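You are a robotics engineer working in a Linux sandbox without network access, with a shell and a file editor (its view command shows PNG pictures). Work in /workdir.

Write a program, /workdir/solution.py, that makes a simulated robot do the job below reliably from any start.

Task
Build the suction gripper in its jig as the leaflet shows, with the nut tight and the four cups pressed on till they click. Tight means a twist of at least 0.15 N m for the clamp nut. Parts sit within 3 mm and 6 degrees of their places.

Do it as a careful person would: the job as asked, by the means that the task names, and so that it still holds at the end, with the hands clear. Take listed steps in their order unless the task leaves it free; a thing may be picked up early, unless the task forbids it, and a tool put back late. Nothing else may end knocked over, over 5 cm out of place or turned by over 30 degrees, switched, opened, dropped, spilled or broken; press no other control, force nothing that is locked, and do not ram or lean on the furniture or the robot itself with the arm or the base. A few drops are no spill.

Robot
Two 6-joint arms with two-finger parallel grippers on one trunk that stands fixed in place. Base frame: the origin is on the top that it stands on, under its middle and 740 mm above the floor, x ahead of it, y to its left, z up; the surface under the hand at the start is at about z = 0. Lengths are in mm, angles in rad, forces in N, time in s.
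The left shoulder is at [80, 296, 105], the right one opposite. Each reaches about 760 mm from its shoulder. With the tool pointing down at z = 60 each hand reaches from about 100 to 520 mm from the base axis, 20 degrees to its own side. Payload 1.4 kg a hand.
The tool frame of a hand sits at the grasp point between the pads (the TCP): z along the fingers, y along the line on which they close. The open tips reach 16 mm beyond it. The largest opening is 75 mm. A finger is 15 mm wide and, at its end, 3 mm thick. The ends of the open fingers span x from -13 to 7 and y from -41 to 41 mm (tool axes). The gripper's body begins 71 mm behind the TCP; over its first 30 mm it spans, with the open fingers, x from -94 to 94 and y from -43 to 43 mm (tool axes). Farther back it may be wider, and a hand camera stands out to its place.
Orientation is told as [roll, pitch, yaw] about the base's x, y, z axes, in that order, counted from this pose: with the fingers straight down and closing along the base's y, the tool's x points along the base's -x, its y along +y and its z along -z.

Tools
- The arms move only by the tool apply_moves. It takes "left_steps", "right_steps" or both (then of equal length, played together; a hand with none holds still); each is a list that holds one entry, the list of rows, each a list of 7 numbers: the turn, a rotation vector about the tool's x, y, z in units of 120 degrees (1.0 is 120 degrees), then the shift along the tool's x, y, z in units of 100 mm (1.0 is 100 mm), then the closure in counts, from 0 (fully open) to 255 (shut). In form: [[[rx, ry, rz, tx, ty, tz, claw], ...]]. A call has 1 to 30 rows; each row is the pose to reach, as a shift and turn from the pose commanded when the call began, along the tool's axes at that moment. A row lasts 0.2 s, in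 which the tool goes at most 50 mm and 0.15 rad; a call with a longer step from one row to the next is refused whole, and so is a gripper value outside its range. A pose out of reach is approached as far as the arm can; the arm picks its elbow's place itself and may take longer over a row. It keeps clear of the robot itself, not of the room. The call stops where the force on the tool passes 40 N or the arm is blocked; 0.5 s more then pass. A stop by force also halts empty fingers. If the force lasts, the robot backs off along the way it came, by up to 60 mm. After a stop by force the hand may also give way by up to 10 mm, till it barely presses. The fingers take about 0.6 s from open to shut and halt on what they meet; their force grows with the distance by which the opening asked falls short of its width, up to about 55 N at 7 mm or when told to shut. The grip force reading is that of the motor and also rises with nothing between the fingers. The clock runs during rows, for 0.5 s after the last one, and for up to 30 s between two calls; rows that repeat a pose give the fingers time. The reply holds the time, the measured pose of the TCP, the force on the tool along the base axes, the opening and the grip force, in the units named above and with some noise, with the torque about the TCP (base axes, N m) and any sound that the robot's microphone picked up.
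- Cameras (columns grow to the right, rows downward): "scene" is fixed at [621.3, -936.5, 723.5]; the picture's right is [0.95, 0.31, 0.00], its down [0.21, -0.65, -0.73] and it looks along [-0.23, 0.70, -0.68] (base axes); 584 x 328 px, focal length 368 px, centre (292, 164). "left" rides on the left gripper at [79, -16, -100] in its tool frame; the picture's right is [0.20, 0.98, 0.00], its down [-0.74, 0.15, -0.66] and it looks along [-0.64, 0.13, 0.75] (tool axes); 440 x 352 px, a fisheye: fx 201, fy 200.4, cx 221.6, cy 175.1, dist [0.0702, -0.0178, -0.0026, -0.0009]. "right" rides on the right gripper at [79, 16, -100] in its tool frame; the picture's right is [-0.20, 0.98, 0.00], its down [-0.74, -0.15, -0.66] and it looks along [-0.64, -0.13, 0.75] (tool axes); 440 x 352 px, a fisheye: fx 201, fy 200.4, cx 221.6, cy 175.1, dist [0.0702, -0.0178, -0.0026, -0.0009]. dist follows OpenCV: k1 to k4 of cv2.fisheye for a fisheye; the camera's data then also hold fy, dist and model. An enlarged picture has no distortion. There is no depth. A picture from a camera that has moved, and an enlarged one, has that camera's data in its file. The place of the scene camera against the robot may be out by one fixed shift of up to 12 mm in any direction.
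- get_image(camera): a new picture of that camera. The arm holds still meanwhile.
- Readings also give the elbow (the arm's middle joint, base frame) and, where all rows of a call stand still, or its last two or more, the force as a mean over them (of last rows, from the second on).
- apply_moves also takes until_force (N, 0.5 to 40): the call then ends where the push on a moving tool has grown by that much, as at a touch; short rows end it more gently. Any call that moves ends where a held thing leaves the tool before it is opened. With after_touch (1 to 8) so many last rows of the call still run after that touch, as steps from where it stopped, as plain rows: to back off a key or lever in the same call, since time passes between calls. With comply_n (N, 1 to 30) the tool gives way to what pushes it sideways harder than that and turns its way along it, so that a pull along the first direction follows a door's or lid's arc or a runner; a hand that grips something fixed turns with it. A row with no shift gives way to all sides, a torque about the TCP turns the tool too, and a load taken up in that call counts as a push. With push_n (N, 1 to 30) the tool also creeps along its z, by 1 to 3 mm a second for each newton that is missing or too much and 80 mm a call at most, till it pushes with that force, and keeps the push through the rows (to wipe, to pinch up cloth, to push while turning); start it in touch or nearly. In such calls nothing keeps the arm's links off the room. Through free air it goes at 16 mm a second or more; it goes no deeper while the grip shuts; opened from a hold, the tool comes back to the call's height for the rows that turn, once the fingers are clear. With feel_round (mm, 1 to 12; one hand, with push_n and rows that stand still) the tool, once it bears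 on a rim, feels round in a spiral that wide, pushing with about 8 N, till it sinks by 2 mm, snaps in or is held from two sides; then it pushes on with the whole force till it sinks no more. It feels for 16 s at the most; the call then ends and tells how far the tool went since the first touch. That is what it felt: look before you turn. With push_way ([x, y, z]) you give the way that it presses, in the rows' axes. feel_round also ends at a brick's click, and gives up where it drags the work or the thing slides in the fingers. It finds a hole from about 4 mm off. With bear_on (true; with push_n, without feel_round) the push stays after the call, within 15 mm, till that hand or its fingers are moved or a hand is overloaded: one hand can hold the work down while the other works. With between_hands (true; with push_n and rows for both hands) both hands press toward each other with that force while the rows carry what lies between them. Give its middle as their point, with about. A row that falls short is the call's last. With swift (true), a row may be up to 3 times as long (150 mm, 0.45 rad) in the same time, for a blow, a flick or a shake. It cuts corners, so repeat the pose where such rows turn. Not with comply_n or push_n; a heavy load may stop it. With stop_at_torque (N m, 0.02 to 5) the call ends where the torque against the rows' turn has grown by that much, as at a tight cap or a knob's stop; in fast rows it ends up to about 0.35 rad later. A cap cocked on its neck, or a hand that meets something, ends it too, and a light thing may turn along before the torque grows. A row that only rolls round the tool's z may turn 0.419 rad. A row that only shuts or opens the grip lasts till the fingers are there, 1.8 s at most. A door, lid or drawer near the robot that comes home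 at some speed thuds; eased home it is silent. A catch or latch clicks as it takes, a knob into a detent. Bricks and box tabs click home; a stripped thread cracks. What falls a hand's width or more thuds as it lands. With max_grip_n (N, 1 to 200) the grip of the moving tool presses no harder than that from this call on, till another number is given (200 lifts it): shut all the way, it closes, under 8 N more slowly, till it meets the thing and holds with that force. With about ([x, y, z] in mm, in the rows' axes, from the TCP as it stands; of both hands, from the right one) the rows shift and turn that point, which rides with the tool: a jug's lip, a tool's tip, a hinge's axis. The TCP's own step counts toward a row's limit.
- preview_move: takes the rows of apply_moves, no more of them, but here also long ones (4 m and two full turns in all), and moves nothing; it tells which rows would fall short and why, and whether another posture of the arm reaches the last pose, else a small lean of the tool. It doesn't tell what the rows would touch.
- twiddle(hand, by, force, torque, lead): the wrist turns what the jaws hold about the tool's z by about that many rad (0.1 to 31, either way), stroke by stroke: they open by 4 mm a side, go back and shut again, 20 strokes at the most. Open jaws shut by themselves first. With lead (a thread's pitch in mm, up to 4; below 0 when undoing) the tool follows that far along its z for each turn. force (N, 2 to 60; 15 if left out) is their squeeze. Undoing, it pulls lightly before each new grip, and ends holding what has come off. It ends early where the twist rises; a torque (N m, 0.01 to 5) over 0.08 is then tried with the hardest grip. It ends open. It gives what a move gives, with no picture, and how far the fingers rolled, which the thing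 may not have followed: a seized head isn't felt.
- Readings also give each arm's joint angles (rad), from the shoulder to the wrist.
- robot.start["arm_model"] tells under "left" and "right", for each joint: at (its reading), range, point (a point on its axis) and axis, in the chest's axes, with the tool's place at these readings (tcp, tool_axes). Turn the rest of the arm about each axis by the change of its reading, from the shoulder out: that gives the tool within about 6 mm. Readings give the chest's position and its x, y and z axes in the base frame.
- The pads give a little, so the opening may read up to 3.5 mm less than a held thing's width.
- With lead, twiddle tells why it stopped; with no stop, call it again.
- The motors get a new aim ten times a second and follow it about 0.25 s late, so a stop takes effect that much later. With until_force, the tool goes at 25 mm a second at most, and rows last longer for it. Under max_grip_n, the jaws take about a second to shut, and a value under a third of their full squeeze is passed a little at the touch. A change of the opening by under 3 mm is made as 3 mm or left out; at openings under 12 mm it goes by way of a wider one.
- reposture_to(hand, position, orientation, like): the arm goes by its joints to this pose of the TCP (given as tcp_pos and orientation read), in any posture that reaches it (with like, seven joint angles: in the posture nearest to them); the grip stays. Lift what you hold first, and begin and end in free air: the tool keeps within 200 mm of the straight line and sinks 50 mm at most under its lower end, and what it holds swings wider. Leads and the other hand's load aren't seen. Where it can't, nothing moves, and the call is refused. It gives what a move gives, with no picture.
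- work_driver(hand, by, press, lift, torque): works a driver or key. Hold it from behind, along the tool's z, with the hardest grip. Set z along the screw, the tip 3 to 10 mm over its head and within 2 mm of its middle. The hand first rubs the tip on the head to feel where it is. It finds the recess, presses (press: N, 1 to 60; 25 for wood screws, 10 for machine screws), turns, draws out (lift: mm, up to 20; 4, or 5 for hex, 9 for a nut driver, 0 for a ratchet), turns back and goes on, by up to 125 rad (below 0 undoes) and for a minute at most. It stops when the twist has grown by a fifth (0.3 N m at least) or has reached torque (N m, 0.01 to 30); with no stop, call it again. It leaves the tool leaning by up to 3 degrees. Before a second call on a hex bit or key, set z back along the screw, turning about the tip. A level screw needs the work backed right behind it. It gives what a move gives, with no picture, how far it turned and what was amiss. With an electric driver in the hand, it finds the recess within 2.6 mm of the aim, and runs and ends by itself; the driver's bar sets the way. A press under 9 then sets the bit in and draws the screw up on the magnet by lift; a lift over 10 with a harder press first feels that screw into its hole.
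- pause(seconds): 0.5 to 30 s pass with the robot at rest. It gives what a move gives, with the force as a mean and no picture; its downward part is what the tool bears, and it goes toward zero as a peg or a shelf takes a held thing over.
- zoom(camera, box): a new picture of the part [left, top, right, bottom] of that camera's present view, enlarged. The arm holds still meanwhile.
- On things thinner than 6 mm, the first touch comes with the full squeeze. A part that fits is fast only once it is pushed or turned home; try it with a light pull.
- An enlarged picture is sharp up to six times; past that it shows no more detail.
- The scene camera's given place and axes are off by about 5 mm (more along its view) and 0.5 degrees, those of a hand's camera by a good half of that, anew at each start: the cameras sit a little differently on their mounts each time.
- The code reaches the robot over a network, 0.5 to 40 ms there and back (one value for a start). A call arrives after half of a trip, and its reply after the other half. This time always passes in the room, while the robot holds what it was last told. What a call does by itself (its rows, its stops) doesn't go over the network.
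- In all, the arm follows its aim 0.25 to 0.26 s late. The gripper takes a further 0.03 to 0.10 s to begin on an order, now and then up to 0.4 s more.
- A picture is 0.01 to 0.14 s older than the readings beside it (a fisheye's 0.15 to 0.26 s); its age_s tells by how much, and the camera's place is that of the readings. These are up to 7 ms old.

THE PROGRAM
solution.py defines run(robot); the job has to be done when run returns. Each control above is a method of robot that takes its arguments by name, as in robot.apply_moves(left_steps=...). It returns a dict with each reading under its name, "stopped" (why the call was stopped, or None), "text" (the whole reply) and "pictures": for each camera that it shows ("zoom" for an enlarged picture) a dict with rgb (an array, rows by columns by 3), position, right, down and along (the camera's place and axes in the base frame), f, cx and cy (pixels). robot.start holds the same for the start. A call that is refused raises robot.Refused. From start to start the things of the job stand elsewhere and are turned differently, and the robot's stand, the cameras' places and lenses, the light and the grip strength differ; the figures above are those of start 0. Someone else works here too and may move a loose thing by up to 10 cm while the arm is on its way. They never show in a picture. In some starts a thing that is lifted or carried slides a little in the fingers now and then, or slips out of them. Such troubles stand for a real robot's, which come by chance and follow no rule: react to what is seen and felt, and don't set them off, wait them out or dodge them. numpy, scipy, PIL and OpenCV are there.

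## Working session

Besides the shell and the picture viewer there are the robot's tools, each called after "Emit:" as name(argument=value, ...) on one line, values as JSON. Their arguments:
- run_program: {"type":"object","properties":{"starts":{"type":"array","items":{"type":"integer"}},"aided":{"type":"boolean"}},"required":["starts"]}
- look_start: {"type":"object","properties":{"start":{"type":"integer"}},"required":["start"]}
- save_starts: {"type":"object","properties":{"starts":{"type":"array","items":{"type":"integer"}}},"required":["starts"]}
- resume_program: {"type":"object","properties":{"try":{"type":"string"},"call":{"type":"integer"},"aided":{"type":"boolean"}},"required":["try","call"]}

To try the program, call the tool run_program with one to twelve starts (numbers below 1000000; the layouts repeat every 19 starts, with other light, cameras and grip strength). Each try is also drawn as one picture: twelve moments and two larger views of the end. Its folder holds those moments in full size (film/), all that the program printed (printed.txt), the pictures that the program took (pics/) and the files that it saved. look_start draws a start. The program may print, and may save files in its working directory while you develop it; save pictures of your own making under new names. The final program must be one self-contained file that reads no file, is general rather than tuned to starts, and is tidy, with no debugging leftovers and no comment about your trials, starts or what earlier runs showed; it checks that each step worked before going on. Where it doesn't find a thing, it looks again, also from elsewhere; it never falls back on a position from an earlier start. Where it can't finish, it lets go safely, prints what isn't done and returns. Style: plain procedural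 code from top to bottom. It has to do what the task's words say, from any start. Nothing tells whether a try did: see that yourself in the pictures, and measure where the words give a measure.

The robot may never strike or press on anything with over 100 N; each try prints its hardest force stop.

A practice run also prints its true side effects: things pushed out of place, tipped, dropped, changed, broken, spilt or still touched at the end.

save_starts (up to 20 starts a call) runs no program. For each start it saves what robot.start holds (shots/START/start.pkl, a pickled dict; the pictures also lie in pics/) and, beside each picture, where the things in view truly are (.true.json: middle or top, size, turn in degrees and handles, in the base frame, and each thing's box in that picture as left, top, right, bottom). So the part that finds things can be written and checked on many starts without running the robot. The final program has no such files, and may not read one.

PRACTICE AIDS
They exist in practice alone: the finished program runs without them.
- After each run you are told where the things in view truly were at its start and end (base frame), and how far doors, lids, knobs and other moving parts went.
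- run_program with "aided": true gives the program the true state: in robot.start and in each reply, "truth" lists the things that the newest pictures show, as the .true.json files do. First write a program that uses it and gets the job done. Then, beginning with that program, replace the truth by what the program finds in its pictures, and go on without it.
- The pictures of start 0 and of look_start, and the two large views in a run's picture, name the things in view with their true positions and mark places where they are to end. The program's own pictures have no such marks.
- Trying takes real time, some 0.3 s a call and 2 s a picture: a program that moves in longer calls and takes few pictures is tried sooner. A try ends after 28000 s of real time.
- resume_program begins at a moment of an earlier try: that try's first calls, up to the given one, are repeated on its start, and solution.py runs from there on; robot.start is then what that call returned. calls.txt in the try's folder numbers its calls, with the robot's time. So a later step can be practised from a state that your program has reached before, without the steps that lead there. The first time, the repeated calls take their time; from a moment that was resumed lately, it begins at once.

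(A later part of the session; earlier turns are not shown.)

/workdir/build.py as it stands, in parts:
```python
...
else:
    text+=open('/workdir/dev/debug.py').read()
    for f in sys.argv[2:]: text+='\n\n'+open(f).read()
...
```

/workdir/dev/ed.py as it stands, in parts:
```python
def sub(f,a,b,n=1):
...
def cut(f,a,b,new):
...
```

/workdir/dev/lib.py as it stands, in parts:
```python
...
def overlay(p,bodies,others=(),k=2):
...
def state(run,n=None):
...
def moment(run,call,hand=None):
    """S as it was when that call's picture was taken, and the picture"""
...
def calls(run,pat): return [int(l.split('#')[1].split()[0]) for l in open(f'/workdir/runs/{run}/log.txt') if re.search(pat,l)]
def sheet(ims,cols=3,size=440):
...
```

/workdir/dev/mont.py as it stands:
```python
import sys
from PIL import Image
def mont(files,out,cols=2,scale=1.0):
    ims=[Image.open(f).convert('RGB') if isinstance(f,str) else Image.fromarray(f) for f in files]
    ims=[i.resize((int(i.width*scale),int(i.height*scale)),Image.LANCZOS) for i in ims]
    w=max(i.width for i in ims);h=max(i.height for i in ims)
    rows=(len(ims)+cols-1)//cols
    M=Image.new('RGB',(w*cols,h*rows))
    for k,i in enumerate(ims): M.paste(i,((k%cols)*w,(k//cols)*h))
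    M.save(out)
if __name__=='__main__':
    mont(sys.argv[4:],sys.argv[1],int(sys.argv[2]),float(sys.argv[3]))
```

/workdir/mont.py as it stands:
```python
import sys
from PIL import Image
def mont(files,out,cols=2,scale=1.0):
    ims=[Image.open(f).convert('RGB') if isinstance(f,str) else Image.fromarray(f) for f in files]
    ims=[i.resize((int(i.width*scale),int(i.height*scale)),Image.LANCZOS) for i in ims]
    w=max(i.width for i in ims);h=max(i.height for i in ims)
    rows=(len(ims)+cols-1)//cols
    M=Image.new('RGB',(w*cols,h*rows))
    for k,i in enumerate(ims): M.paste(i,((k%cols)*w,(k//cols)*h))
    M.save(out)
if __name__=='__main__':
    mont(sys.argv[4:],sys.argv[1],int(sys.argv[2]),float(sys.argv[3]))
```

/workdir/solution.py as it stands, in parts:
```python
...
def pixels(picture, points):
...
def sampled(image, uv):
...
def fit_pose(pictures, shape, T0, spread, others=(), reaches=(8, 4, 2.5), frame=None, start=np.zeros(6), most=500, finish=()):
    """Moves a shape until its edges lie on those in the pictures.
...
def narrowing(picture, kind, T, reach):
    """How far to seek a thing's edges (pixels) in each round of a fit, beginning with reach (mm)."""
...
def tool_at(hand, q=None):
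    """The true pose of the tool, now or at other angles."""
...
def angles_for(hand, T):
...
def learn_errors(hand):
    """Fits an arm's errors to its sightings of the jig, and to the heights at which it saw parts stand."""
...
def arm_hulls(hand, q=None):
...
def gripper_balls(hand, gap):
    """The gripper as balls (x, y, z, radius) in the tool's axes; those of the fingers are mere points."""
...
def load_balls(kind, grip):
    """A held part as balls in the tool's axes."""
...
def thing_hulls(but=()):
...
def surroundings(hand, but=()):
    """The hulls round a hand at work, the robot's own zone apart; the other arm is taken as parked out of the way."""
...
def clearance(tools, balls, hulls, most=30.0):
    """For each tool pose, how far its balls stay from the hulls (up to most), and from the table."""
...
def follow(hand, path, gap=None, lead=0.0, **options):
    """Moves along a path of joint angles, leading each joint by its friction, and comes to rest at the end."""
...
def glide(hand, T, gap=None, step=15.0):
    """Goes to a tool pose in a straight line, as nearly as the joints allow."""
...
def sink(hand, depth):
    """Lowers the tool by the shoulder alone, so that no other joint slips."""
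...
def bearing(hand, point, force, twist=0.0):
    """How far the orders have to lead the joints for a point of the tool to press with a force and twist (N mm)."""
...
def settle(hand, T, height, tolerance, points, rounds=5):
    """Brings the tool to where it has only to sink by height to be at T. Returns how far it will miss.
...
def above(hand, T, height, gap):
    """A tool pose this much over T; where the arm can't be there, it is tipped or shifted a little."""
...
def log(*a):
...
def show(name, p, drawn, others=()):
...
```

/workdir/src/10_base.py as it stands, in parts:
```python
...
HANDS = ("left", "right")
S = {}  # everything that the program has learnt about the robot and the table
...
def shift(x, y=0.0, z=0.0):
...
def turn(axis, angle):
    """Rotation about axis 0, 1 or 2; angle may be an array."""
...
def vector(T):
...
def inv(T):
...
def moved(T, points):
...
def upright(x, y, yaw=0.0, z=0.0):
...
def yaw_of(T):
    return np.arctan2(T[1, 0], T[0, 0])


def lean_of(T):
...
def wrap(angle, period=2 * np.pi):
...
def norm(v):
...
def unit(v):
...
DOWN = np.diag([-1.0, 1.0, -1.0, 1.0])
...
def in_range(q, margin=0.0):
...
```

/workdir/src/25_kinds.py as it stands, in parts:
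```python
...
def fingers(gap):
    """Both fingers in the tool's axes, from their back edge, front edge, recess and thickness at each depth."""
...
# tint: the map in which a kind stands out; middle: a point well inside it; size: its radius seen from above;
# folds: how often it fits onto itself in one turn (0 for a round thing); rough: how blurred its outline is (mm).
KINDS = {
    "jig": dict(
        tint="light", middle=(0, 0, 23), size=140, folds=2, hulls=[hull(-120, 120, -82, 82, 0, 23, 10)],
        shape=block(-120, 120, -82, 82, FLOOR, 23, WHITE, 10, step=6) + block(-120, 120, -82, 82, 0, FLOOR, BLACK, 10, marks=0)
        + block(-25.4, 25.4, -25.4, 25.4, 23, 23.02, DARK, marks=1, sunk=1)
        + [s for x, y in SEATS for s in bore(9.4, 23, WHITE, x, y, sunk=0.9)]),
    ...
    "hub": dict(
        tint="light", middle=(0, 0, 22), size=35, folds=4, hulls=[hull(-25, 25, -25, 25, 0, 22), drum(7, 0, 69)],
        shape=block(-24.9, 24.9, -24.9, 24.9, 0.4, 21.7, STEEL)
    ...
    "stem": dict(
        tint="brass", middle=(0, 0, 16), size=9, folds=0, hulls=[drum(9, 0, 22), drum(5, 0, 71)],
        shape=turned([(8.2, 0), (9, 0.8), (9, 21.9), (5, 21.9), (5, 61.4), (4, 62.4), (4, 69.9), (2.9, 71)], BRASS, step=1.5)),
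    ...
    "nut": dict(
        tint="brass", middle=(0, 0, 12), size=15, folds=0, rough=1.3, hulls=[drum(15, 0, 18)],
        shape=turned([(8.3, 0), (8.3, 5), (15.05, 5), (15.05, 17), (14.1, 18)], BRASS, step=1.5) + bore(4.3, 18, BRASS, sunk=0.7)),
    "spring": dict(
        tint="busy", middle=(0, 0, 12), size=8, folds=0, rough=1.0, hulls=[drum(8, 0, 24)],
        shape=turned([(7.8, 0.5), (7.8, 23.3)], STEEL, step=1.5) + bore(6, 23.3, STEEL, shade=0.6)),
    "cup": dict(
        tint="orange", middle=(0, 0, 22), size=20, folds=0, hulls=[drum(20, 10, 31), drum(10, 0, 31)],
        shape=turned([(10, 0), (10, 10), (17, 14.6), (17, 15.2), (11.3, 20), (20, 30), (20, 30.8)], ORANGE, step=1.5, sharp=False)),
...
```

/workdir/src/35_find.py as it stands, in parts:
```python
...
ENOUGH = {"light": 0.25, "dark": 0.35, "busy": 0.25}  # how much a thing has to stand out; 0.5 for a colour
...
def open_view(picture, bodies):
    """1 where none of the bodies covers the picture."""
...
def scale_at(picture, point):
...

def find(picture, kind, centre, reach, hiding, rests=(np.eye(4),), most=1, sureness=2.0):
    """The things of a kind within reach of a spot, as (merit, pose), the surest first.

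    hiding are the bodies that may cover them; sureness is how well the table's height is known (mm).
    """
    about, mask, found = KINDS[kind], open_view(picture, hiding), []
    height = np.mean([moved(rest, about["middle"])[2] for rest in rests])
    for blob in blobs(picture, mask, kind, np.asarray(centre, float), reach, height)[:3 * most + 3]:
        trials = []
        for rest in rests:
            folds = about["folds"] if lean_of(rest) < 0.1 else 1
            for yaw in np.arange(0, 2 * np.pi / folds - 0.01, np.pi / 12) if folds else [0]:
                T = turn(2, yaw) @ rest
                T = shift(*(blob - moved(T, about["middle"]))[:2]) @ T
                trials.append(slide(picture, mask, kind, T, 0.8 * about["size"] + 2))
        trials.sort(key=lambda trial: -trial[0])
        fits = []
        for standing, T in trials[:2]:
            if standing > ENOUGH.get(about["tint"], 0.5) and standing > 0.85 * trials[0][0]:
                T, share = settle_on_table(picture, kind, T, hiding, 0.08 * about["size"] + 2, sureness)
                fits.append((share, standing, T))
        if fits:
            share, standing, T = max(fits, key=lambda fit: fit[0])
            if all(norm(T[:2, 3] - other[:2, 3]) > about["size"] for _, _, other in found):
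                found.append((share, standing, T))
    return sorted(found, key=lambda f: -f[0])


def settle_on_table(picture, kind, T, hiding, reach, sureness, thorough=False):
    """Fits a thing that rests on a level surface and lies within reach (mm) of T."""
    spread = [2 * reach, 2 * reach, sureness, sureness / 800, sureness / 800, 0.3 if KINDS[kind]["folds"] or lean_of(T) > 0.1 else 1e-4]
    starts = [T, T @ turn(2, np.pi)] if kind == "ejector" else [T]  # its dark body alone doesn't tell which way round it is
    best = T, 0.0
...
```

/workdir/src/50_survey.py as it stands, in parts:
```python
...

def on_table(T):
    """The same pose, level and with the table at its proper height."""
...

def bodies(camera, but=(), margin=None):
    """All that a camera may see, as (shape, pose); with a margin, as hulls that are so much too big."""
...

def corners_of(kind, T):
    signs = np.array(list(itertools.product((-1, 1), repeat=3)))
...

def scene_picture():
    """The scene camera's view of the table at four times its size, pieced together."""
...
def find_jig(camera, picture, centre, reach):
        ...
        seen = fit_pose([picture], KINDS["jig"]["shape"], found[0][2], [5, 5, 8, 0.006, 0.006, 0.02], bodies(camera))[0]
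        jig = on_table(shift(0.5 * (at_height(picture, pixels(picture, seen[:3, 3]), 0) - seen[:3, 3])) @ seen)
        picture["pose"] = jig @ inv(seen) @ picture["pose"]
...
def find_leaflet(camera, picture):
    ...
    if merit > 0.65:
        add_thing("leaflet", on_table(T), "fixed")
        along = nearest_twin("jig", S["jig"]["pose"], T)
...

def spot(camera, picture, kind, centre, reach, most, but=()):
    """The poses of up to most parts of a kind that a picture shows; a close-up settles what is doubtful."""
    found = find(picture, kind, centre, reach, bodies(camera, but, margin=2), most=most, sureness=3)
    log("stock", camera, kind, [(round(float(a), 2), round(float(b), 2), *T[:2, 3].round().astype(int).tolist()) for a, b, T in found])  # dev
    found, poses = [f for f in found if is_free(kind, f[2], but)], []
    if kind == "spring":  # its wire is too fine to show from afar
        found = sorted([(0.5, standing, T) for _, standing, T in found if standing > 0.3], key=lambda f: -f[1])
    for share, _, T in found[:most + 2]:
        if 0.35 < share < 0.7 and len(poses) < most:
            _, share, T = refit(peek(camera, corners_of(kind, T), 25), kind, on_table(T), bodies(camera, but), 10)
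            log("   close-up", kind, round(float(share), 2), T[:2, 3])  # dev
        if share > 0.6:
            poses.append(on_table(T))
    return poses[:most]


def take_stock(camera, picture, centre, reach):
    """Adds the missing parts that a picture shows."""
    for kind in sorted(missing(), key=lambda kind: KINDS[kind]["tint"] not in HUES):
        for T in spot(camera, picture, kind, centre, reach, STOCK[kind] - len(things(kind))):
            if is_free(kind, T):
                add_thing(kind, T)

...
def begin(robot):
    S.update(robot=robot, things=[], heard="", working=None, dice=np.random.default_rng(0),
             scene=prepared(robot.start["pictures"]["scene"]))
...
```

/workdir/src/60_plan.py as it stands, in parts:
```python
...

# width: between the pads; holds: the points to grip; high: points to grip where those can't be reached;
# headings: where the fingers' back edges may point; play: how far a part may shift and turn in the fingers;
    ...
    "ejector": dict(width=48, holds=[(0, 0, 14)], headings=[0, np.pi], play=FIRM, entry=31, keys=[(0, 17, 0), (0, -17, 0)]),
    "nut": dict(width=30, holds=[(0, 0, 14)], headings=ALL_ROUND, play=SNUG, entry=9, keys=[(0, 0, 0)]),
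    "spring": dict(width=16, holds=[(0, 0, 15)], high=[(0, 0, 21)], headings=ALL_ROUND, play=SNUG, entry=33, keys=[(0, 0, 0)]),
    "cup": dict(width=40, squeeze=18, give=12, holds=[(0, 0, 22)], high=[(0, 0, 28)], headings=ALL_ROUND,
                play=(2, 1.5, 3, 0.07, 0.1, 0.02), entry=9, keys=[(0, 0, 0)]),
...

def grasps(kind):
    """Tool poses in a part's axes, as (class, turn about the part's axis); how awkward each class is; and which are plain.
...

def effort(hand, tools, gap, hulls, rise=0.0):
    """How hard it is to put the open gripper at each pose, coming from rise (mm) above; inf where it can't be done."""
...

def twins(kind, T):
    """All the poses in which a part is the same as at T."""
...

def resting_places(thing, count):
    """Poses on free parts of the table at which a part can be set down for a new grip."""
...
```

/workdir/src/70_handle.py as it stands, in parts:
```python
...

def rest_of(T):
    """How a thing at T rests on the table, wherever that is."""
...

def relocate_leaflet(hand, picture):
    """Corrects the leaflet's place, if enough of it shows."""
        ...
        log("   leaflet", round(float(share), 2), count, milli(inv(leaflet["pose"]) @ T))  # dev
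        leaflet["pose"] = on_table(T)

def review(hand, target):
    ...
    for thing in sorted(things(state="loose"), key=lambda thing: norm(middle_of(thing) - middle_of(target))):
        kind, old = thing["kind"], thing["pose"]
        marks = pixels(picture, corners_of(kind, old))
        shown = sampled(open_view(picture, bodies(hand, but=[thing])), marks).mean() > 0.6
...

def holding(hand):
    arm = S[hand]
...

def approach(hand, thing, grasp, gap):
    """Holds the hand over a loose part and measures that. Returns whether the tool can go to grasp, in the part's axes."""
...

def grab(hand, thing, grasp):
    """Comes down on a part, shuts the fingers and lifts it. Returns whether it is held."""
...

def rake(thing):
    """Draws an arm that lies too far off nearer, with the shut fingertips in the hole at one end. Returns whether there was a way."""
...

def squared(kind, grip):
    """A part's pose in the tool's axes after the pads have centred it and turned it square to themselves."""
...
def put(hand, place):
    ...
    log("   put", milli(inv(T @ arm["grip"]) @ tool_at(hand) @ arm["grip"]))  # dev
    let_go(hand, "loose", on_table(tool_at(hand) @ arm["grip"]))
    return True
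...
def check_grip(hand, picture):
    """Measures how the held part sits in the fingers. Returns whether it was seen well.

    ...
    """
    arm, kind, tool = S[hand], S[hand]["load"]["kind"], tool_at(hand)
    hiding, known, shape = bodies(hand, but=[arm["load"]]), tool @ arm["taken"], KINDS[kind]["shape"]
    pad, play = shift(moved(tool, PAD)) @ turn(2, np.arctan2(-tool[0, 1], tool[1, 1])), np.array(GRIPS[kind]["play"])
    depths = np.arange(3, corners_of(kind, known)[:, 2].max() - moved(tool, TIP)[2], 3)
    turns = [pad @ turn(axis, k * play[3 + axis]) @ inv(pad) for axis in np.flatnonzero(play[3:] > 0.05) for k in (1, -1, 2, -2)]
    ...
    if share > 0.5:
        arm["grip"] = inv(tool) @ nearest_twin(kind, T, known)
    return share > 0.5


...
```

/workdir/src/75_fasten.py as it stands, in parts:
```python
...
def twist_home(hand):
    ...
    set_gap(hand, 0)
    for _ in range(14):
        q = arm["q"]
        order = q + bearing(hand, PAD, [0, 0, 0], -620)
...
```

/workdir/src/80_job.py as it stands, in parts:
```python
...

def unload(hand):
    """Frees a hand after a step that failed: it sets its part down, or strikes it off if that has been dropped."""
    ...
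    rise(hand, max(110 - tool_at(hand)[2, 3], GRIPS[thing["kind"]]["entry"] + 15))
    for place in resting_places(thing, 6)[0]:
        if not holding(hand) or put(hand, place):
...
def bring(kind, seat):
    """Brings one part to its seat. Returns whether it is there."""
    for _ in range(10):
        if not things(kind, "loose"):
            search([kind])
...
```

```bash
cd /workdir; cp -r src /tmp/src_041; cat > /tmp/e1.py <<'EOF'
import sys; sys.path.insert(0,'/workdir/dev'); from ed import *
f='src/10_base.py'
sub(f,"    return np.arctan2(T[1, 0], T[0, 0])","    return np.arctan2(-T[0, 1], T[1, 1])")
f='src/25_kinds.py' if 'KINDS = {' in open('src/25_kinds.py').read() else 'src/20_shapes.py'
sub(f,"""rough: how blurred its outline is (mm).
""","""rough: how blurred its outline is (mm);
# falls: the leans (degrees) at which it may come to rest if it falls over.
""")
sub(f,"size=35, folds=4, hulls","size=35, folds=4, falls=(90, 114.5), hulls")
sub(f,"size=9, folds=0, hulls","size=9, folds=0, falls=(90, 96), hulls")
sub(f,"size=15, folds=0, rough=1.3, hulls","size=15, folds=0, rough=1.3, falls=(37, 90, 180), hulls")
sub(f,"size=8, folds=0, rough=1.0, hulls","size=8, folds=0, rough=1.0, falls=(90,), hulls")
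sub(f,"size=20, folds=0, hulls","size=20, folds=0, falls=(64, 79, 180), hulls")
s=open(f).read().rstrip('\n')+'''


def tipped(kind, lean):
    """A thing's pose when it touches the table and leans toward x."""
    corners = moved(turn(1, lean), np.vstack([part["corners"] for part in KINDS[kind]["shape"]]))
    return shift(0, 0, -corners[:, 2].min()) @ turn(1, lean)


def rests_of(kind):
    """The ways in which a thing can rest on the table; in the first it stands as it should."""
    return [np.eye(4)] + [tipped(kind, np.radians(lean)) for lean in KINDS[kind].get("falls", ())]


def rest_of(kind, T):
    return min(rests_of(kind), key=lambda rest: abs(lean_of(rest) - lean_of(T)))


def is_lying(T):
    return 0.4 < lean_of(T) < 2.8


def on_table(kind, T):
    """The nearest pose in which a thing rests on the table."""
    rest = rest_of(kind, T)
    return upright(T[0, 3], T[1, 3], np.arctan2(T[1, 2], T[0, 2]) if is_lying(rest) else yaw_of(T)) @ rest


def twins(kind, T):
    """All the poses in which a part is the same as at T."""
    folds = KINDS[kind]["folds"] or 24
    return T @ turn(2, np.arange(folds) * 2 * np.pi / folds)


def nearest_twin(kind, T, like):
    """Of the poses in which a thing looks the same as at T, the one nearest to another."""
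    spin, folds = yaw_of(inv(T) @ like), KINDS[kind]["folds"]
    return T @ turn(2, spin - wrap(spin, 2 * np.pi / folds) if folds else spin)


def corners_of(kind, T):
    signs = np.array(list(itertools.product((-1, 1), repeat=3)))
    return np.vstack([moved(T @ frame, signs * half) for frame, half, _ in KINDS[kind]["hulls"]])
'''
open(f,'w').write(s)

f='src/35_find.py'
cut(f,"def find(picture","def settle_on_table",'''def find(picture, kind, centre, reach, hiding, rests=(np.eye(4),), most=1, sureness=2.0):
    """The things of a kind within reach of a spot, as (how well it fits, how well it stands out, pose), the surest first.

    hiding are the bodies that may cover them; sureness is how well the table's height is known (mm).
    """
    about, mask, found = KINDS[kind], open_view(picture, hiding), []
    height = np.mean([moved(rest, about["middle"])[2] for rest in rests])
    for blob in blobs(picture, mask, kind, np.asarray(centre, float), reach, height)[:3 * most + 3]:
        trials = []
        for rest in rests:
            folds = 1 if is_lying(rest) else about["folds"]
            poses = turn(2, np.arange(0, 2 * np.pi / folds - 0.01, np.pi / 12) if folds else [0]) @ rest
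            tried = [slide(picture, mask, kind, shift(*(blob - moved(T, about["middle"]))[:2]) @ T, 0.8 * about["size"] + 2 + 10 * is_lying(rest))
                     for T in poses]
            trials += sorted(tried, key=lambda trial: -trial[0])[:2]
        least, fits = max(ENOUGH.get(about["tint"], 0.5), 0.85 * max(standing for standing, _ in trials)), []
        for standing, T in trials:
            if standing > least:
                T, share = settle_on_table(picture, kind, T, hiding, 0.08 * about["size"] + 2, sureness)
                fits.append((share, standing, T))
        if fits:
            share, standing, T = max(fits, key=lambda fit: fit[0])
            if all(norm(T[:2, 3] - other[:2, 3]) > about["size"] for _, _, other in found):
                found.append((share, standing, T))
    return sorted(found, key=lambda f: -f[0])


''')
sub(f,'''    spread = [2 * reach, 2 * reach, sureness, sureness / 800, sureness / 800, 0.3 if KINDS[kind]["folds"] or lean_of(T) > 0.1 else 1e-4]
''','''    lean = 0.03 if is_lying(T) else sureness / 800
    spread = [2 * reach, 2 * reach, sureness, lean, lean, 0.3 if KINDS[kind]["folds"] or is_lying(T) else 1e-4]
''')

f='src/50_survey.py'
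cut(f,"def on_table(T):","def bodies(","")
cut(f,"def corners_of(","def scene_picture","")
sub(f,"jig = on_table(shift(0.5","jig = on_table(\"jig\", shift(0.5")
sub(f,'add_thing("leaflet", on_table(T), "fixed")','add_thing("leaflet", on_table("leaflet", T), "fixed")')
cut(f,"def spot(camera","def take_stock",'''def spot(camera, picture, kind, centre, reach, most, but=()):
    """The poses of up to most parts of a kind that a picture shows; a close-up settles what is doubtful."""
    rests, poses = rests_of(kind)[:None if S["handled"] else 1], []
    found = find(picture, kind, centre, reach, bodies(camera, but, margin=2), rests, most, sureness=3)
    log("stock", camera, kind, [(round(float(a), 2), round(float(b), 2), *T[:2, 3].round().astype(int).tolist(), round(np.degrees(lean_of(T)))) for a, b, T in found])  # dev
    found = [f for f in found if is_free(kind, f[2], but)]
    if kind == "spring":  # its wire is too fine to show from afar
        found = sorted([(0.5, standing, T) for _, standing, T in found if standing > 0.3], key=lambda f: -f[1])
    for share, _, T in found[:most + 2]:
        if 0.35 < share and (share < 0.7 or len(rests) > 1) and len(poses) < most:
            close_up, hiding = peek(camera, corners_of(kind, T), 25), bodies(camera, but)
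            rivals = find(close_up, kind, moved(T, KINDS[kind]["middle"])[:2], 35, hiding, rests) if len(rests) > 1 else []
            fits = [refit(close_up, kind, on_table(kind, P), hiding, 10) for P in [T] + [rival[2] for rival in rivals[:1]]]
            _, share, T = max(fits, key=lambda fit: fit[1])
            log("   close-up", kind, [(round(float(b), 2), round(np.degrees(lean_of(P)))) for _, b, P in fits], T[:2, 3])  # dev
            if len(rests) > 1: show("close-up " + kind, close_up, [(KINDS[kind]["shape"], T)], hiding)  # dev
        if share > 0.6:
            poses.append(on_table(kind, T))
    return poses[:most]


''')
sub(f,'heard="", working=None,','heard="", working=None, handled=False,')

f='src/60_plan.py'
cut(f,"def grasps(kind):","def effort(",'''def grasp_at(hold, headings, tilt, loss):
    """Tool poses in a part's axes; loss says how much less deep the part sits between the pads."""
    return shift(*hold) @ turn(2, headings) @ turn(1, -tilt) @ DOWN @ shift(-PAD - [0, 0, loss])


def grasps(kind):
    """Tool poses on a standing part, as (class, turn about the part's axis); how awkward each class is; and which are plain.

    A round part is held alike from all sides, so one class has them all. Only a plain grip will do for seating a part.
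    """
    about, poses, awkward = GRIPS[kind], [], []
    groups = [[heading] for heading in about["headings"]] if KINDS[kind]["folds"] else [about["headings"]]
    plain = [(hold, tilt, 0) for hold in about["holds"] for tilt in TILTS]
    rare = [(hold, np.radians(tilt), loss) for hold in about["holds"] + about.get("spare", []) for tilt, loss in STRETCHES]
    for (hold, tilt, loss), headings in itertools.product(plain + rare, groups):
        poses.append(grasp_at(hold, headings, tilt, loss))
        awkward.append(((tilt - 0.21) / 0.3) ** 2 + norm(np.array(hold[:2])) / 30 + loss)
    return np.array(poses), np.array(awkward), np.arange(len(poses)) < len(plain) * len(groups)


def clears_table(kind, tools):
    lowest = clearance(tools.reshape(-1, 4, 4), gripper_balls(S["main"], wide_gap(kind)), [])[1]
    return (lowest.reshape(tools.shape[:-2]) > 1.5) & (tools[..., 2, 2] < -0.42)


def fallen_grasps(kind, rest):
    """The same for a part that has fallen over; any grip is plain that keeps clear of the table and of the part's wider end."""
    about, headings = GRIPS[kind], ALL_ROUND[::12 if is_lying(rest) else 2]
    choices = list(itertools.product(about["holds"] + about["spare"], np.radians(np.arange(-178, 180, 4)), (0, 3, 6)))
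    poses = np.array([grasp_at(hold, headings, tilt, loss) for hold, tilt, loss in choices])
    room, _ = clearance(poses[:, 0], gripper_balls(S["main"], about["width"] + 2), KINDS[kind]["hulls"])
    able = (room > 0) & clears_table(kind, rest @ poses).any(1)
    return poses[able], np.array([0.5 * loss for _, _, loss in choices])[able], able[able]


''')
s=open(f).read()
s=s.replace("high: points to grip where those can't be reached","spare: points to grip where those can't be reached").replace("high=[(0, 0, 28)]","spare=[(0, 0, 28), (0, 0, 18)]").replace("high=[","spare=[")
s=s.replace('holds=[(0, 0, 14)], headings=ALL_ROUND, play=SNUG','holds=[(0, 0, 14)], spare=[(0, 0, 9)], headings=ALL_ROUND, play=SNUG')
open(f,'w').write(s)
cut(f,"def twins(kind","def resting_places","")
s=open(f).read()
s=s[:s.index("def resting_places")]+'''def resting_places(thing, count, rest):
    """Poses on free parts of the table at which a part can be set down for a new grip, and how cramped each is."""
    jig, hulls = S["jig"]["pose"], thing_hulls([thing]) + arm_hulls("left")[:2] + arm_hulls("right")[:2]
    table = things("wall")[0]["pose"]
    spots = np.c_[S["dice"].uniform([60, -560, -np.pi], [520, 560, np.pi], (40 * count, 3))]
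    poses = np.array([upright(*place) for place in spots])
    local = moved(inv(table), poses[:, :3, 3])
    reach = norm(poses[:, :2, 3] - S[S["main"]]["base"][:2])
    poses = poses[(local[:, 1] > -740) & (np.abs(local[:, 0] - moved(inv(table), jig[:3, 3])[0]) < 480) & (reach > 170) & (reach < 500)]
    room, _ = clearance(poses, load_balls(thing["kind"], rest), hulls, 40.0)
    poses, room = poses[room > 14], room[room > 14]
    return poses[:count] @ rest, 2 * np.exp(-room[:count] / 20)


def righting_effort(hand, thing, tools):
    """For each grip on a fallen part: how hard it is to set it down so that it stands, or lies if it was upside down; and where."""
    kind = thing["kind"]
    leans = np.outer((0, 0.1, 0.2, 0.3) if is_lying(thing["pose"]) else (1.5, 1.7, 1.85), (1, -1)).ravel()
    tips = np.array([tipped(kind, lean) for lean in leans])
    choice = clears_table(kind, tips[:, None] @ tools).argmax(0)
    poses, tight = resting_places(thing, 150, tips[0])
    places = poses[:, None] @ inv(tips[0]) @ tips[choice]
    cost = effort(hand, places @ tools, wide_gap(kind), surroundings(hand, [thing])) + 2 * tight[:, None] + choice // 2
    return cost.min(0), list(places[cost.argmin(0), np.arange(len(tools))])


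def plan(thing, seat):
    """The first step of the best way to bring a part to its seat, by way of the table if need be.

    Returns the hand, the tool's pose on the part, and where to set it down (None for the seat); or None.
    """
    kind, rest = thing["kind"], rest_of(thing["kind"], thing["pose"])
    tools, awkward, plain = fallen_grasps(kind, rest) if lean_of(rest) else grasps(kind)
    hulls, onward, places = {hand: surroundings(hand, [thing]) for hand in HANDS}, {}, {}
    taking = {hand: effort(hand, on_table(kind, thing["pose"]) @ tools, wide_gap(kind), hulls[hand])
              + thing["failures"].count(hand) * S["dice"].uniform(0.5, 3, tools.shape[:2]) for hand in HANDS}
    useful = plain | np.any([taking[hand].min(1) < np.inf for hand in HANDS], axis=0)
    tools, awkward, plain, taking = tools[useful], awkward[useful], plain[useful], {hand: taking[hand][useful] for hand in HANDS}
    for hand in HANDS:
        onward[hand], places[hand] = np.full(len(tools), np.inf), [None] * len(tools)
        if lean_of(rest):
            onward[hand], places[hand] = righting_effort(hand, thing, tools[:, 0])
        elif hand == S["main"]:
            onward[hand][plain] = seating_effort(thing, twins(kind, seat)[:, None] @ tools[plain, 0]).min(0)
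        onward[hand] += awkward
    if min((taking[hand].min(1) + onward[hand]).min() for hand in HANDS) > 5:
        poses, tight = resting_places(thing, 60 if KINDS[kind]["folds"] or is_lying(rest) else 25, rest)
        resting = {hand: effort(hand, poses[:, None, None] @ tools, wide_gap(kind), hulls[hand]).min(2) for hand in HANDS}
        for _ in range(3 if len(poses) else 0):
            ahead = np.min([(resting[hand] + onward[hand]).min(1) for hand in HANDS], axis=0) + tight + 3
            for hand in HANDS:
                through = resting[hand] + ahead[:, None] + 0.3 * awkward
                for k in np.flatnonzero(through.min(0) < onward[hand]):
                    onward[hand][k], places[hand][k] = through[:, k].min(), poses[through[:, k].argmin()]
    totals = {hand: taking[hand] + onward[hand][:, None] for hand in HANDS}
    hand = min(HANDS, key=lambda hand: totals[hand].min())
    k, side = np.unravel_index(totals[hand].argmin(), totals[hand].shape)
    log("plan", kind, thing["pose"][:2, 3], hand, "cost", round(totals[hand].min(), 1), "tilt", round(np.degrees(np.pi - lean_of(thing["pose"] @ tools[k, side]))), "to", None if places[hand][k] is None else places[hand][k][:2, 3], *(["FALLEN", round(np.degrees(lean_of(rest))), "->", round(np.degrees(lean_of(places[hand][k])))] if lean_of(rest) else []))  # dev
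    return (hand, tools[k, side], places[hand][k]) if totals[hand].min() < np.inf else None
'''
open(f,'w').write(s)

f='src/70_handle.py'
cut(f,"def rest_of(T):","def relocate_leaflet",'''def seen_at(thing, T):
    """Notes a loose part's pose, keeping its own axes as nearly as they were."""
    resting = on_table(thing["kind"], nearest_twin(thing["kind"], T, thing["pose"]))
    thing["pose"] = shift(0, 0, np.clip(T[2, 3] - resting[2, 3], -3, 3)) @ resting


def relocate(hand, picture, thing, reach, farthest):
    """Fits a loose part within reach (mm) of where it was last seen, or else seeks it farther round. Returns whether it shows."""
    kind, hiding = thing["kind"], bodies(hand, but=[thing])
    standing, share, T = refit(picture, kind, on_table(kind, thing["pose"]), hiding, reach)
    log("   relocate", kind, round(float(standing), 2), round(float(share), 2), T[:3, 3] - thing["pose"][:3, 3], round(wrap(yaw_of(T) - yaw_of(thing["pose"])), 3), round(picture["f"]))  # dev
    if reach > 20 or share < 0.6: show(kind, picture, [(KINDS[kind]["shape"], T)], hiding)  # dev
    there = share > 0.55 or (kind == "spring" and standing > 0.3 and scale_at(picture, T[:3, 3]) < 2)
    found = [T] if there else spot(hand, picture, kind, middle_of(thing)[:2], farthest, 1, [thing])
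    if not there: log("   lost", kind, [T[:2, 3] - thing["pose"][:2, 3] for T in found])  # dev
    if found:
        seen_at(thing, found[0])
    return bool(found)


''')
sub(f,'leaflet["pose"] = on_table(T)','leaflet["pose"] = on_table("leaflet", T)')
cut(f,"        kind, old = thing[\"kind\"], thing[\"pose\"]\n        marks","def holding",'''        marks = pixels(picture, corners_of(thing["kind"], thing["pose"]))
        shown = sampled(open_view(picture, bodies(hand, but=[thing])), marks).mean() > 0.6
        if thing is target or (shown and norm(middle_of(thing) - middle_of(target)) < 130):
            if not relocate(hand, picture, thing, 18, 125) and thing is target:
                return False
    return True


def measure(hand, thing):
    """Takes a close-up of a loose part; returns whether it shows.

    Its size in the picture tells how far off it is, and so how high over the table the arm truly is.
    """
    arm, kind = S[hand], thing["kind"]
    picture = peek(hand, corners_of(kind, thing["pose"]), 16)
    if not relocate(hand, picture, thing, 21, 30):
        return False
    rough, lean = "rough" in KINDS[kind], 0.03 if is_lying(thing["pose"]) else 0.004
    T, share, _, _ = fit_pose([picture], KINDS[kind]["shape"], on_table(kind, thing["pose"]) if rough else thing["pose"],
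                              [4, 4, 0.7 if rough else 4, lean, lean, 0.05], bodies(hand, but=[thing]), [], shift(middle_of(thing)),
                              finish=narrowing(picture, kind, thing["pose"], 1.6 if rough else 1.3))
    log("   measure", kind, round(float(share), 2), T[:3, 3] - thing["pose"][:3, 3], "z", round(T[2, 3], 2), round(np.degrees(lean_of(T))))  # dev
    show("measure " + kind, picture, [(KINDS[kind]["shape"], T)], bodies(hand, but=[thing]))  # dev
    if share > 0.6:
        seen = inv(picture["pose"]) @ T
        if not rough and lean_of(T) < 0.1:
            arm["levels"].append([*arm["q"], *seen[:3, 3]])
            learn_errors(hand)
        seen_at(thing, tool_at(hand) @ arm["lens"] @ seen)
    return True


''')
cut(f,"def approach(","def grab(",'''def still_fits(hand, thing, grasp, gap, planned):
    """Whether the tool can go on to a grasp that was planned for another pose of the part."""
    T = on_table(thing["kind"], thing["pose"]) @ grasp
    change = vector(inv(planned) @ T)
    return norm(change[:3]) < 25 and norm(change[3:]) < 0.3 and effort(hand, T, gap, surroundings(hand, [thing])) < np.inf


def approach(hand, thing, grasp, gap):
    """Holds the hand over a loose part and measures that, from high up and again from just over it.

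    Returns whether the tool can go to grasp, in the part's axes.
    """
    T, S["handled"] = thing["pose"] @ grasp, True
    high = 108 - T[2, 3]
    low = corners_of(thing["kind"], thing["pose"])[:, 2].max() + 10 - clearance(T[None], gripper_balls(hand, gap), [])[1][0]
    if not go_to(hand, angles_for(hand, above(hand, T, high, gap)), gap):
        return False
    if not (review(hand, thing) and measure(hand, thing)):
        forget(thing)
        return False
    if not still_fits(hand, thing, grasp, gap, T):
        return False
    T = thing["pose"] @ grasp
    glide(hand, above(hand, T, high, gap))
    if low < high - 15 and len(thing["failures"]) < 3:
        glide(hand, above(hand, T, low, gap))
        if not (measure(hand, thing) and still_fits(hand, thing, grasp, gap, T)):
            log("SECOND LOOK FAILED", thing["kind"])  # dev
            rise(hand, high - low)
            return False
        log("   second", thing["pose"] @ grasp[:, 3] - T[:, 3])  # dev
        if norm(thing["pose"] @ grasp[:, 3] - T[:, 3]) > 4:
            glide(hand, above(hand, thing["pose"] @ grasp, low, gap))
    return True


''')
cut(f,"def rake(thing):","def squared(",'''def dragged(hand, thing, grasp, angle):
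    """A pull by a hole in a part, at an angle to the way to the arm, for as long as all stays clear.

    Returns how much nearer it brings the part, the tool's poses, and the part's last pose.
    """
    hulls, base, hole = surroundings(hand, [thing]), S[hand]["base"], moved(grasp, TIP) * [1, 1, 0]
    tools, poses = [thing["pose"] @ grasp], [thing["pose"]]
    step = moved(turn(2, angle), 4 * unit((base - tools[0][:3, 3]) * [1, 1, 0]))
    for _ in range(28):
        tip, swing = moved(poses[-1], hole), np.cross(poses[-1][:3, :3] @ hole, step)[2] / (1.6 * hole @ hole)
        tools.append(shift(step) @ tools[-1])
        poses.append(shift(tip + step) @ turn(2, swing) @ shift(-tip) @ poses[-1])
    rooms = np.array([clearance(np.array(tools), gripper_balls(hand, 0), hulls, 9.0)[0],
                      clearance(np.array(poses), load_balls(thing["kind"], np.eye(4)), hulls, 5.0)[0]])
    clear = np.all(rooms > rooms[:, :1] - 1, axis=0) & in_range(angles_for(hand, np.array(tools)))
    last = max(np.argmin([*clear, False]) - 1, 0)
    return norm(poses[0][:3, 3] - base) - norm(poses[last][:3, 3] - base), np.array(tools[:last + 1]), poses[last]


def best_pull(hand, thing, grasp):
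    return max((dragged(hand, thing, grasp, angle) for angle in np.arange(-0.9, 1, 0.3)), key=lambda pull: pull[0])


def rake(thing):
    """Draws an arm that lies too far off nearer, with the shut fingertips in the hole at one end. Returns whether there was a way."""
    hand = min(HANDS, key=lambda hand: norm(thing["pose"][:2, 3] - S[hand]["base"][:2]))
    holes = GRIPS[thing["kind"]]["keys"]
    choices = np.array(list(itertools.product(range(2), np.radians(np.arange(0, 360, 5)), np.radians([20, 35, 48, 54, 59, 64]), np.arange(-1.6, 1.7, 0.4))))
    hole, heading, tilt, roll = choices.T
    tools = np.array([shift(x, y, 13) for x, y, _ in holes])[hole.astype(int)] @ turn(2, heading) @ turn(1, -tilt) @ DOWN @ turn(2, roll) @ shift(-TIP)
    cost = effort(hand, on_table(thing["kind"], thing["pose"]) @ tools, 0, surroundings(hand, [thing])) + np.abs(roll) + tilt
    gains = {k: best_pull(hand, thing, tools[k])[0] for k in np.argsort(cost)[:80] if cost[k] < np.inf}
    k = min((k for k in gains if gains[k] > 8), key=lambda k: cost[k] - gains[k] / 15, default=None)
    if k is not None: log("rake", choices[k], cost[k], gains[k])  # dev
    if k is None or not approach(hand, thing, tools[k], 0):
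        return k is not None
    _, path, pose = best_pull(hand, thing, tools[k])
    glide(hand, above(hand, path[0], 14, 0))
    if len(path) > 1 and settle(hand, shift(-0.25 * (path[1] - path[0])[:3, 3]) @ path[0], 5, 1.2, TIP[None], rounds=4) < 4:
        sink(hand, 5)
        follow(hand, np.vstack([S[hand]["q"], angles_for(hand, path[1:])]), lead=bearing(hand, TIP, [0, 0, -2]))
        log("   raked", moved(tool_at(hand), TIP) - moved(path[0], TIP), S[hand]["force"])  # dev
        thing["pose"] = pose
    rise(hand, 90)
    review(hand, thing)
    return True


''')
sub(f,'let_go(hand, "loose", on_table(tool_at(hand) @ arm["grip"]))','let_go(hand, "loose", on_table(kind, tool_at(hand) @ arm["grip"]))')
sub(f,'''    arm, kind, tool = S[hand], S[hand]["load"]["kind"], tool_at(hand)
    hiding, known''','''    arm, kind, tool = S[hand], S[hand]["load"]["kind"], tool_at(hand)
    if arm["gap"] < GRIPS[kind]["width"] - 5:  # it is squeezed out of shape
        return
    hiding, known''')
sub(f,"Measures how the held part sits in the fingers. Returns whether it was seen well.","Measures how the held part sits in the fingers.")
sub(f,'''nearest_twin(kind, T, known)
    return share > 0.5
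''','''nearest_twin(kind, T, known)
''')
f='src/80_job.py' if 'def unload' in open('src/80_job.py').read() else 'src/75_fasten.py'
sub(f,"resting_places(thing, 6)[0]","resting_places(thing, 12, rest_of(thing[\"kind\"], thing[\"pose\"]))[0]")
sub(f,"    for _ in range(10):\n        if not things","    for _ in range(14):\n        if not things")
EOF
python3 /tmp/e1.py && python3 build.py dev && python3 -m pyflakes solution.py; grep -n "on_table(" src/*.py | cut -c1-150; cat dev/ed.py
```

```text
2249 lines
src/25_kinds.py:115:def on_table(kind, T):
src/35_find.py:121:                T, share = settle_on_table(picture, kind, T, hiding, 0.08 * about["size"] + 2, sureness)
src/35_find.py:130:def settle_on_table(picture, kind, T, hiding, reach, sureness, thorough=False):
src/50_survey.py:102:        jig = on_table("jig", shift(0.5 * (at_height(picture, pixels(picture, seen[:3, 3]), 0) - seen[:3, 3])) @ seen)
src/50_survey.py:143:                P, share = settle_on_table(picture, "leaflet", T @ shift(0, nudge), hiding, 25, 2)
src/50_survey.py:148:        add_thing("leaflet", on_table("leaflet", T), "fixed")
src/50_survey.py:294:    T, share = settle_on_table(picture, kind, T, hiding, 0.03 * KINDS[kind]["size"] + 2.5, 1.0, thorough=True)
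src/50_survey.py:310:            fits = [refit(close_up, kind, on_table(kind, P), hiding, 10) for P in [T] + [rival[2] for rival in rivals[:1]]]
src/50_survey.py:315:            poses.append(on_table(kind, T))
src/60_plan.py:147:    taking = {hand: effort(hand, on_table(kind, thing["pose"]) @ tools, wide_gap(kind), hulls[hand])
src/70_handle.py:15:    resting = on_table(thing["kind"], nearest_twin(thing["kind"], T, thing["pose"]))
src/70_handle.py:22:    standing, share, T = refit(picture, kind, on_table(kind, thing["pose"]), hiding, reach)
src/70_handle.py:41:        leaflet["pose"] = on_table("leaflet", T)
src/70_handle.py:67:    T, share, _, _ = fit_pose([picture], KINDS[kind]["shape"], on_table(kind, thing["pose"]) if rough else thing["pose"],
src/70_handle.py:102:    T = on_table(thing["kind"], thing["pose"]) @ grasp
src/70_handle.py:190:    cost = effort(hand, on_table(thing["kind"], thing["pose"]) @ tools, 0, surroundings(hand, [thing])) + np.abs(roll) + tilt
src/70_handle.py:243:    let_go(hand, "loose", on_table(kind, tool_at(hand) @ arm["grip"]))
def sub(f,a,b,n=1):
    f='/workdir/'+f; t=open(f).read(); assert t.count(a)>=1,(f,a); open(f,'w').write(t.replace(a,b) if n==0 else t.replace(a,b,n))
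def cut(f,a,b,new):
    f='/workdir/'+f; t=open(f).read(); i=t.index(a); j=t.index(b,i) if b else len(t); open(f,'w').write(t[:i]+new+t[j:])
python3.13: No module named pyflakes
```

```bash
cd /workdir; cat > dev/t_fall.py <<'EOF'
exec(open('/workdir/dev/lib.py').read())
ims=[]
for run,cs in (('041_start206',[579,726,727,728,732,733]),('040_start196',[664,665])):
    for c in cs:
        try: p=moment(run,c)
        except Exception as e: print(c,e); continue
        hand=S['working']
        centre=(411,-435) if '206' in run else (556,-235)
        but=[t for t in things('cup','loose') if norm(t['pose'][:2,3]-centre)<90]
        t0=time.time()
        found=find(p,'cup',np.array(centre),60,bodies(hand,but,margin=2),rests_of('cup'),1,3)
        print(run,c,round(p['f']),[(round(a,2),round(float(b),2),T[:3,3].round(),round(np.degrees(lean_of(T)))) for a,b,T in found],round(time.time()-t0,1))
        if found:
            st,sh,T=refit(p,'cup',on_table('cup',found[0][2]),bodies(hand,but),10); print('    refit',round(sh,2),T[:3,3],np.degrees(lean_of(T)), 'upright', round(refit(p,'cup',upright(*moved(T,[0,0,22])[:2]),bodies(hand,but),10)[1],2))
            im=overlay(p,[(KINDS['cup']['shape'],T)],bodies(hand,but)); u=pixels(p,moved(T,[0,0,18]))*2; r=int(scale_at(p,T[:3,3])*2*40)
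            ims.append(cv2.getRectSubPix(im,(2*r,2*r),tuple(map(float,u))))
sheet(ims,4,300)
EOF
python3 dev/t_fall.py
```

```text
041_start206 579 178 [(np.float64(1.0), 0.82, array([ 431., -450.,   10.]), 66)] 0.8
    refit 0.99 [ 431.42 -450.34    9.82] 65.81219727606751 upright 0.58
726 [Errno 2] No such file or directory: '/workdir/runs/041_start206/meta_0726.pkl'
041_start206 727 178 [(np.float64(1.0), 0.83, array([ 430., -453.,    9.]), 65)] 0.7
    refit 1.0 [ 430.37 -453.13    9.14] 65.14163479190941 upright 0.63
041_start206 728 785 [(np.float64(1.0), 0.87, array([ 430., -453.,   10.]), 67)] 0.9
    refit 1.0 [ 430.29 -453.04   10.19] 67.28695044359023 upright 0.3
041_start206 732 181 [(np.float64(1.0), 0.89, array([ 431., -452.,    9.]), 65)] 0.7
    refit 1.0 [ 430.74 -451.63    9.23] 65.17760374502379 upright 0.68
041_start206 733 787 [(np.float64(1.0), 0.87, array([ 430., -452.,   10.]), 67)] 0.9
    refit 1.0 [ 430.29 -451.69   10.26] 67.18028134868814 upright 0.3
040_start196 664 176 [(np.float64(0.73), 0.74, array([ 568., -204.,   11.]), 79)] 1.1
    refit 0.68 [ 566.95 -208.76   13.2 ] 78.66852606424733 upright 0.42
040_start196 665 413 [(np.float64(0.98), 0.81, array([ 541., -217.,   10.]), 66)] 1.2
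    refit 0.99 [ 540.69 -217.06    9.93] 65.66511531141265 upright 0.22
```

View /tmp/m.png

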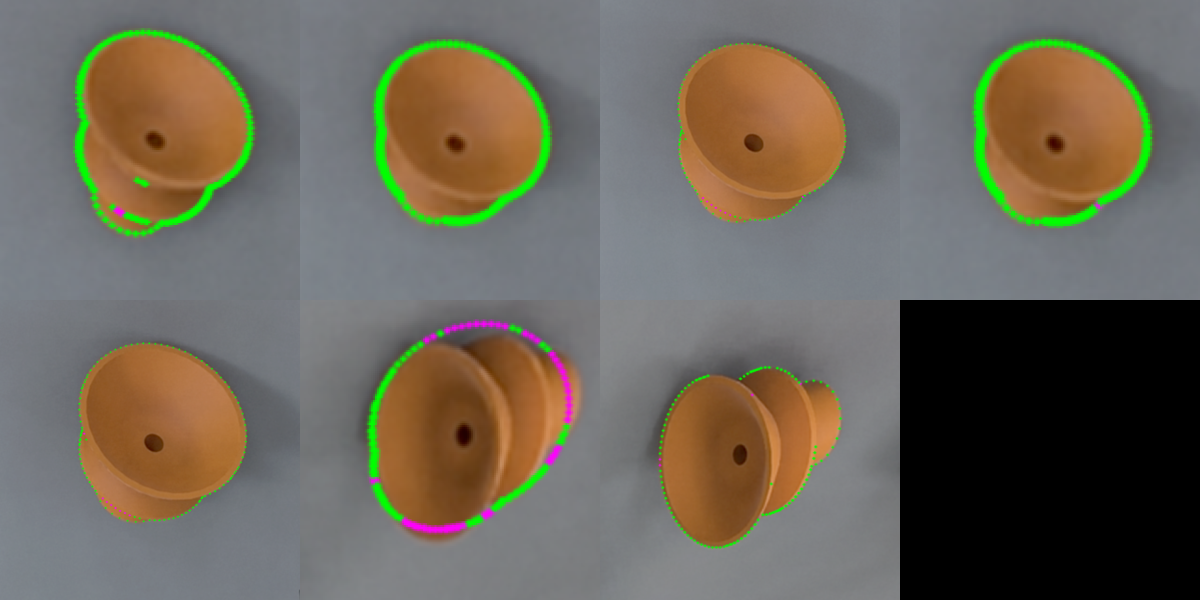

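```bash
cd /workdir; sed -i 's/falls=(64, 79, 180)/falls=(67, 79, 180)/' src/25_kinds.py; cat > dev/t_fall2.py <<'EOF'
exec(open('/workdir/dev/lib.py').read())
import io
run='041_start202'
n=calls(run,'checkpoint before 0')[0]
out=[]
def log(*a): out.append(a)
for kind in sys.argv[1:]:
  for rest in rests_of(kind)[1:]:
    res=[]; t0=time.time()
    for trial in range(5):
        state(run,n); S['dice']=np.random.default_rng(trial)
        th=things(kind,'loose')[0]; seat=[s for k,s in seats() if k==kind][0]
        th['pose']=resting_places(th,5,rest)[0][0]; hist=[]
        for step in range(5):
            if not lean_of(rest_of(kind,th['pose'])): break
            r=plan(th,seat)
            if r is None: hist.append('X'); break
            hand,grasp,place=r
            tilt=lambda T: round(np.degrees(np.pi-lean_of(T))*(-1 if T[2,0]>0 else 1))
            hist.append('%s %d>%d lean %d z%d c%.0f'%(hand[0],tilt(th['pose']@grasp),tilt(place@grasp),round(np.degrees(lean_of(place))),round(moved(grasp,PAD)[2]),out[-1][5]))
            th['pose']=on_table(kind,place)
        res.append('; '.join(hist))
    print(kind,round(np.degrees(lean_of(rest))),'%.0fs'%(time.time()-t0),' | '.join(res))
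EOF
for k in hub stem spring cup nut; do python3 dev/t_fall2.py $k > /tmp/o_$k.txt 2>&1 & done; wait; cat /tmp/o_{hub,stem,spring,cup,nut}.txt | cut -c1-420; nproc
```

```text
hub 90 62s r 36>-54 lean 0 z52 c1 | r 16>16 lean 90 z42 c5; r -36>54 lean 0 z52 c1 | r -40>50 lean 0 z52 c1 | r -16>63 lean 11 z42 c3 | l -28>62 lean 0 z52 c1
hub 114 16s r 45>-87 lean 17 z42 c5 | r 16>16 lean 114 z50 c8; r -32>65 lean 17 z42 c4 | r -32>65 lean 17 z42 c4 | r 0>0 lean 114 z42 c8; r -32>65 lean 17 z42 c4 | r 48>-83 lean 17 z42 c5
stem 90 39s r 40>-50 lean 0 z46 c5 | r 12>12 lean 90 z41 c6; r -32>58 lean 0 z57 c3 | r -28>62 lean 0 z56 c2 | r -8>65 lean 17 z55 c6 | l -28>62 lean 0 z56 c2
stem 96 16s r 26>-87 lean 17 z44 c8 | r 14>14 lean 96 z40 c9; r -34>62 lean 0 z58 c4 | r -34>62 lean 0 z58 c4 | r -14>65 lean 17 z56 c8 | l -34>62 lean 0 z58 c4
spring 90 45s r 36>-65 lean 11 z25 c6 | r 8>8 lean 90 z20 c9; r -28>51 lean 11 z22 c4 | r 16>16 lean 90 z13 c9; r -28>51 lean 11 z22 c5 | r 0>0 lean 90 z21 c8; r -28>51 lean 11 z22 c4 | l -28>51 lean 11 z16 c5
cup 67 88s r 25>-42 lean 0 z28 c1 | r -1>55 lean 11 z22 c4 | r -29>38 lean 0 z28 c1 | r -21>46 lean 0 z22 c1 | r 17>-61 lean 11 z18 c4
cup 79 55s r 37>-42 lean 0 z28 c2 | r 7>7 lean 79 z18 c4; r -25>54 lean 0 z28 c1 | r -33>46 lean 0 z28 c1 | r -21>52 lean 6 z22 c2 | r 9>9 lean 79 z18 c5; r 53>-26 lean 0 z28 c1
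cup 180 68s r 50>107 lean 97 z18 c2; r 37>-42 lean 0 z28 c2 | r 46>105 lean 97 z18 c3; r -3>-3 lean 79 z18 c4; r 37>-42 lean 0 z28 c1 | r 34>-40 lean 106 z18 c4; l 49>-30 lean 0 z28 c2 | r -30>57 lean 97 z18 c2; r 11>11 lean 79 z28 c4; r -37>42 lean 0 z28 c1 | r 34>104 lean 106 z18 c3; r 37>-42 lean 0 z28 c2
nut 37 91s r 1>38 lean 0 z14 c1 | r 5>42 lean 0 z14 c1 | r 13>50 lean 0 z14 c1 | r 5>42 lean 0 z14 c1 | r 11>-26 lean 0 z14 c1
nut 90 42s r 4>4 lean 90 z9 c7; r -36>48 lean 6 z14 c2 | r 4>4 lean 90 z9 c6; r -36>48 lean 6 z14 c2 | r 12>12 lean 90 z9 c6; r -36>48 lean 6 z14 c2 | r -8>-8 lean 90 z14 c6; r -36>48 lean 6 z14 c2 | l -36>48 lean 6 z14 c5
nut 180 43s r -30>-109 lean 97 z6 c4; r 8>8 lean 90 z14 c6; r -36>48 lean 6 z14 c2 | r 46>85 lean 97 z5 c6; r 48>-48 lean 6 z14 c4 | l -34>-100 lean 97 z7 c6; r -36>48 lean 6 z14 c2 | r -34>67 lean 97 z7 c4; r 8>8 lean 90 z14 c6; r -36>48 lean 6 z14 c2 | l -26>-76 lean 106 z6 c6; r -36>48 lean 6 z14 c2
2
```

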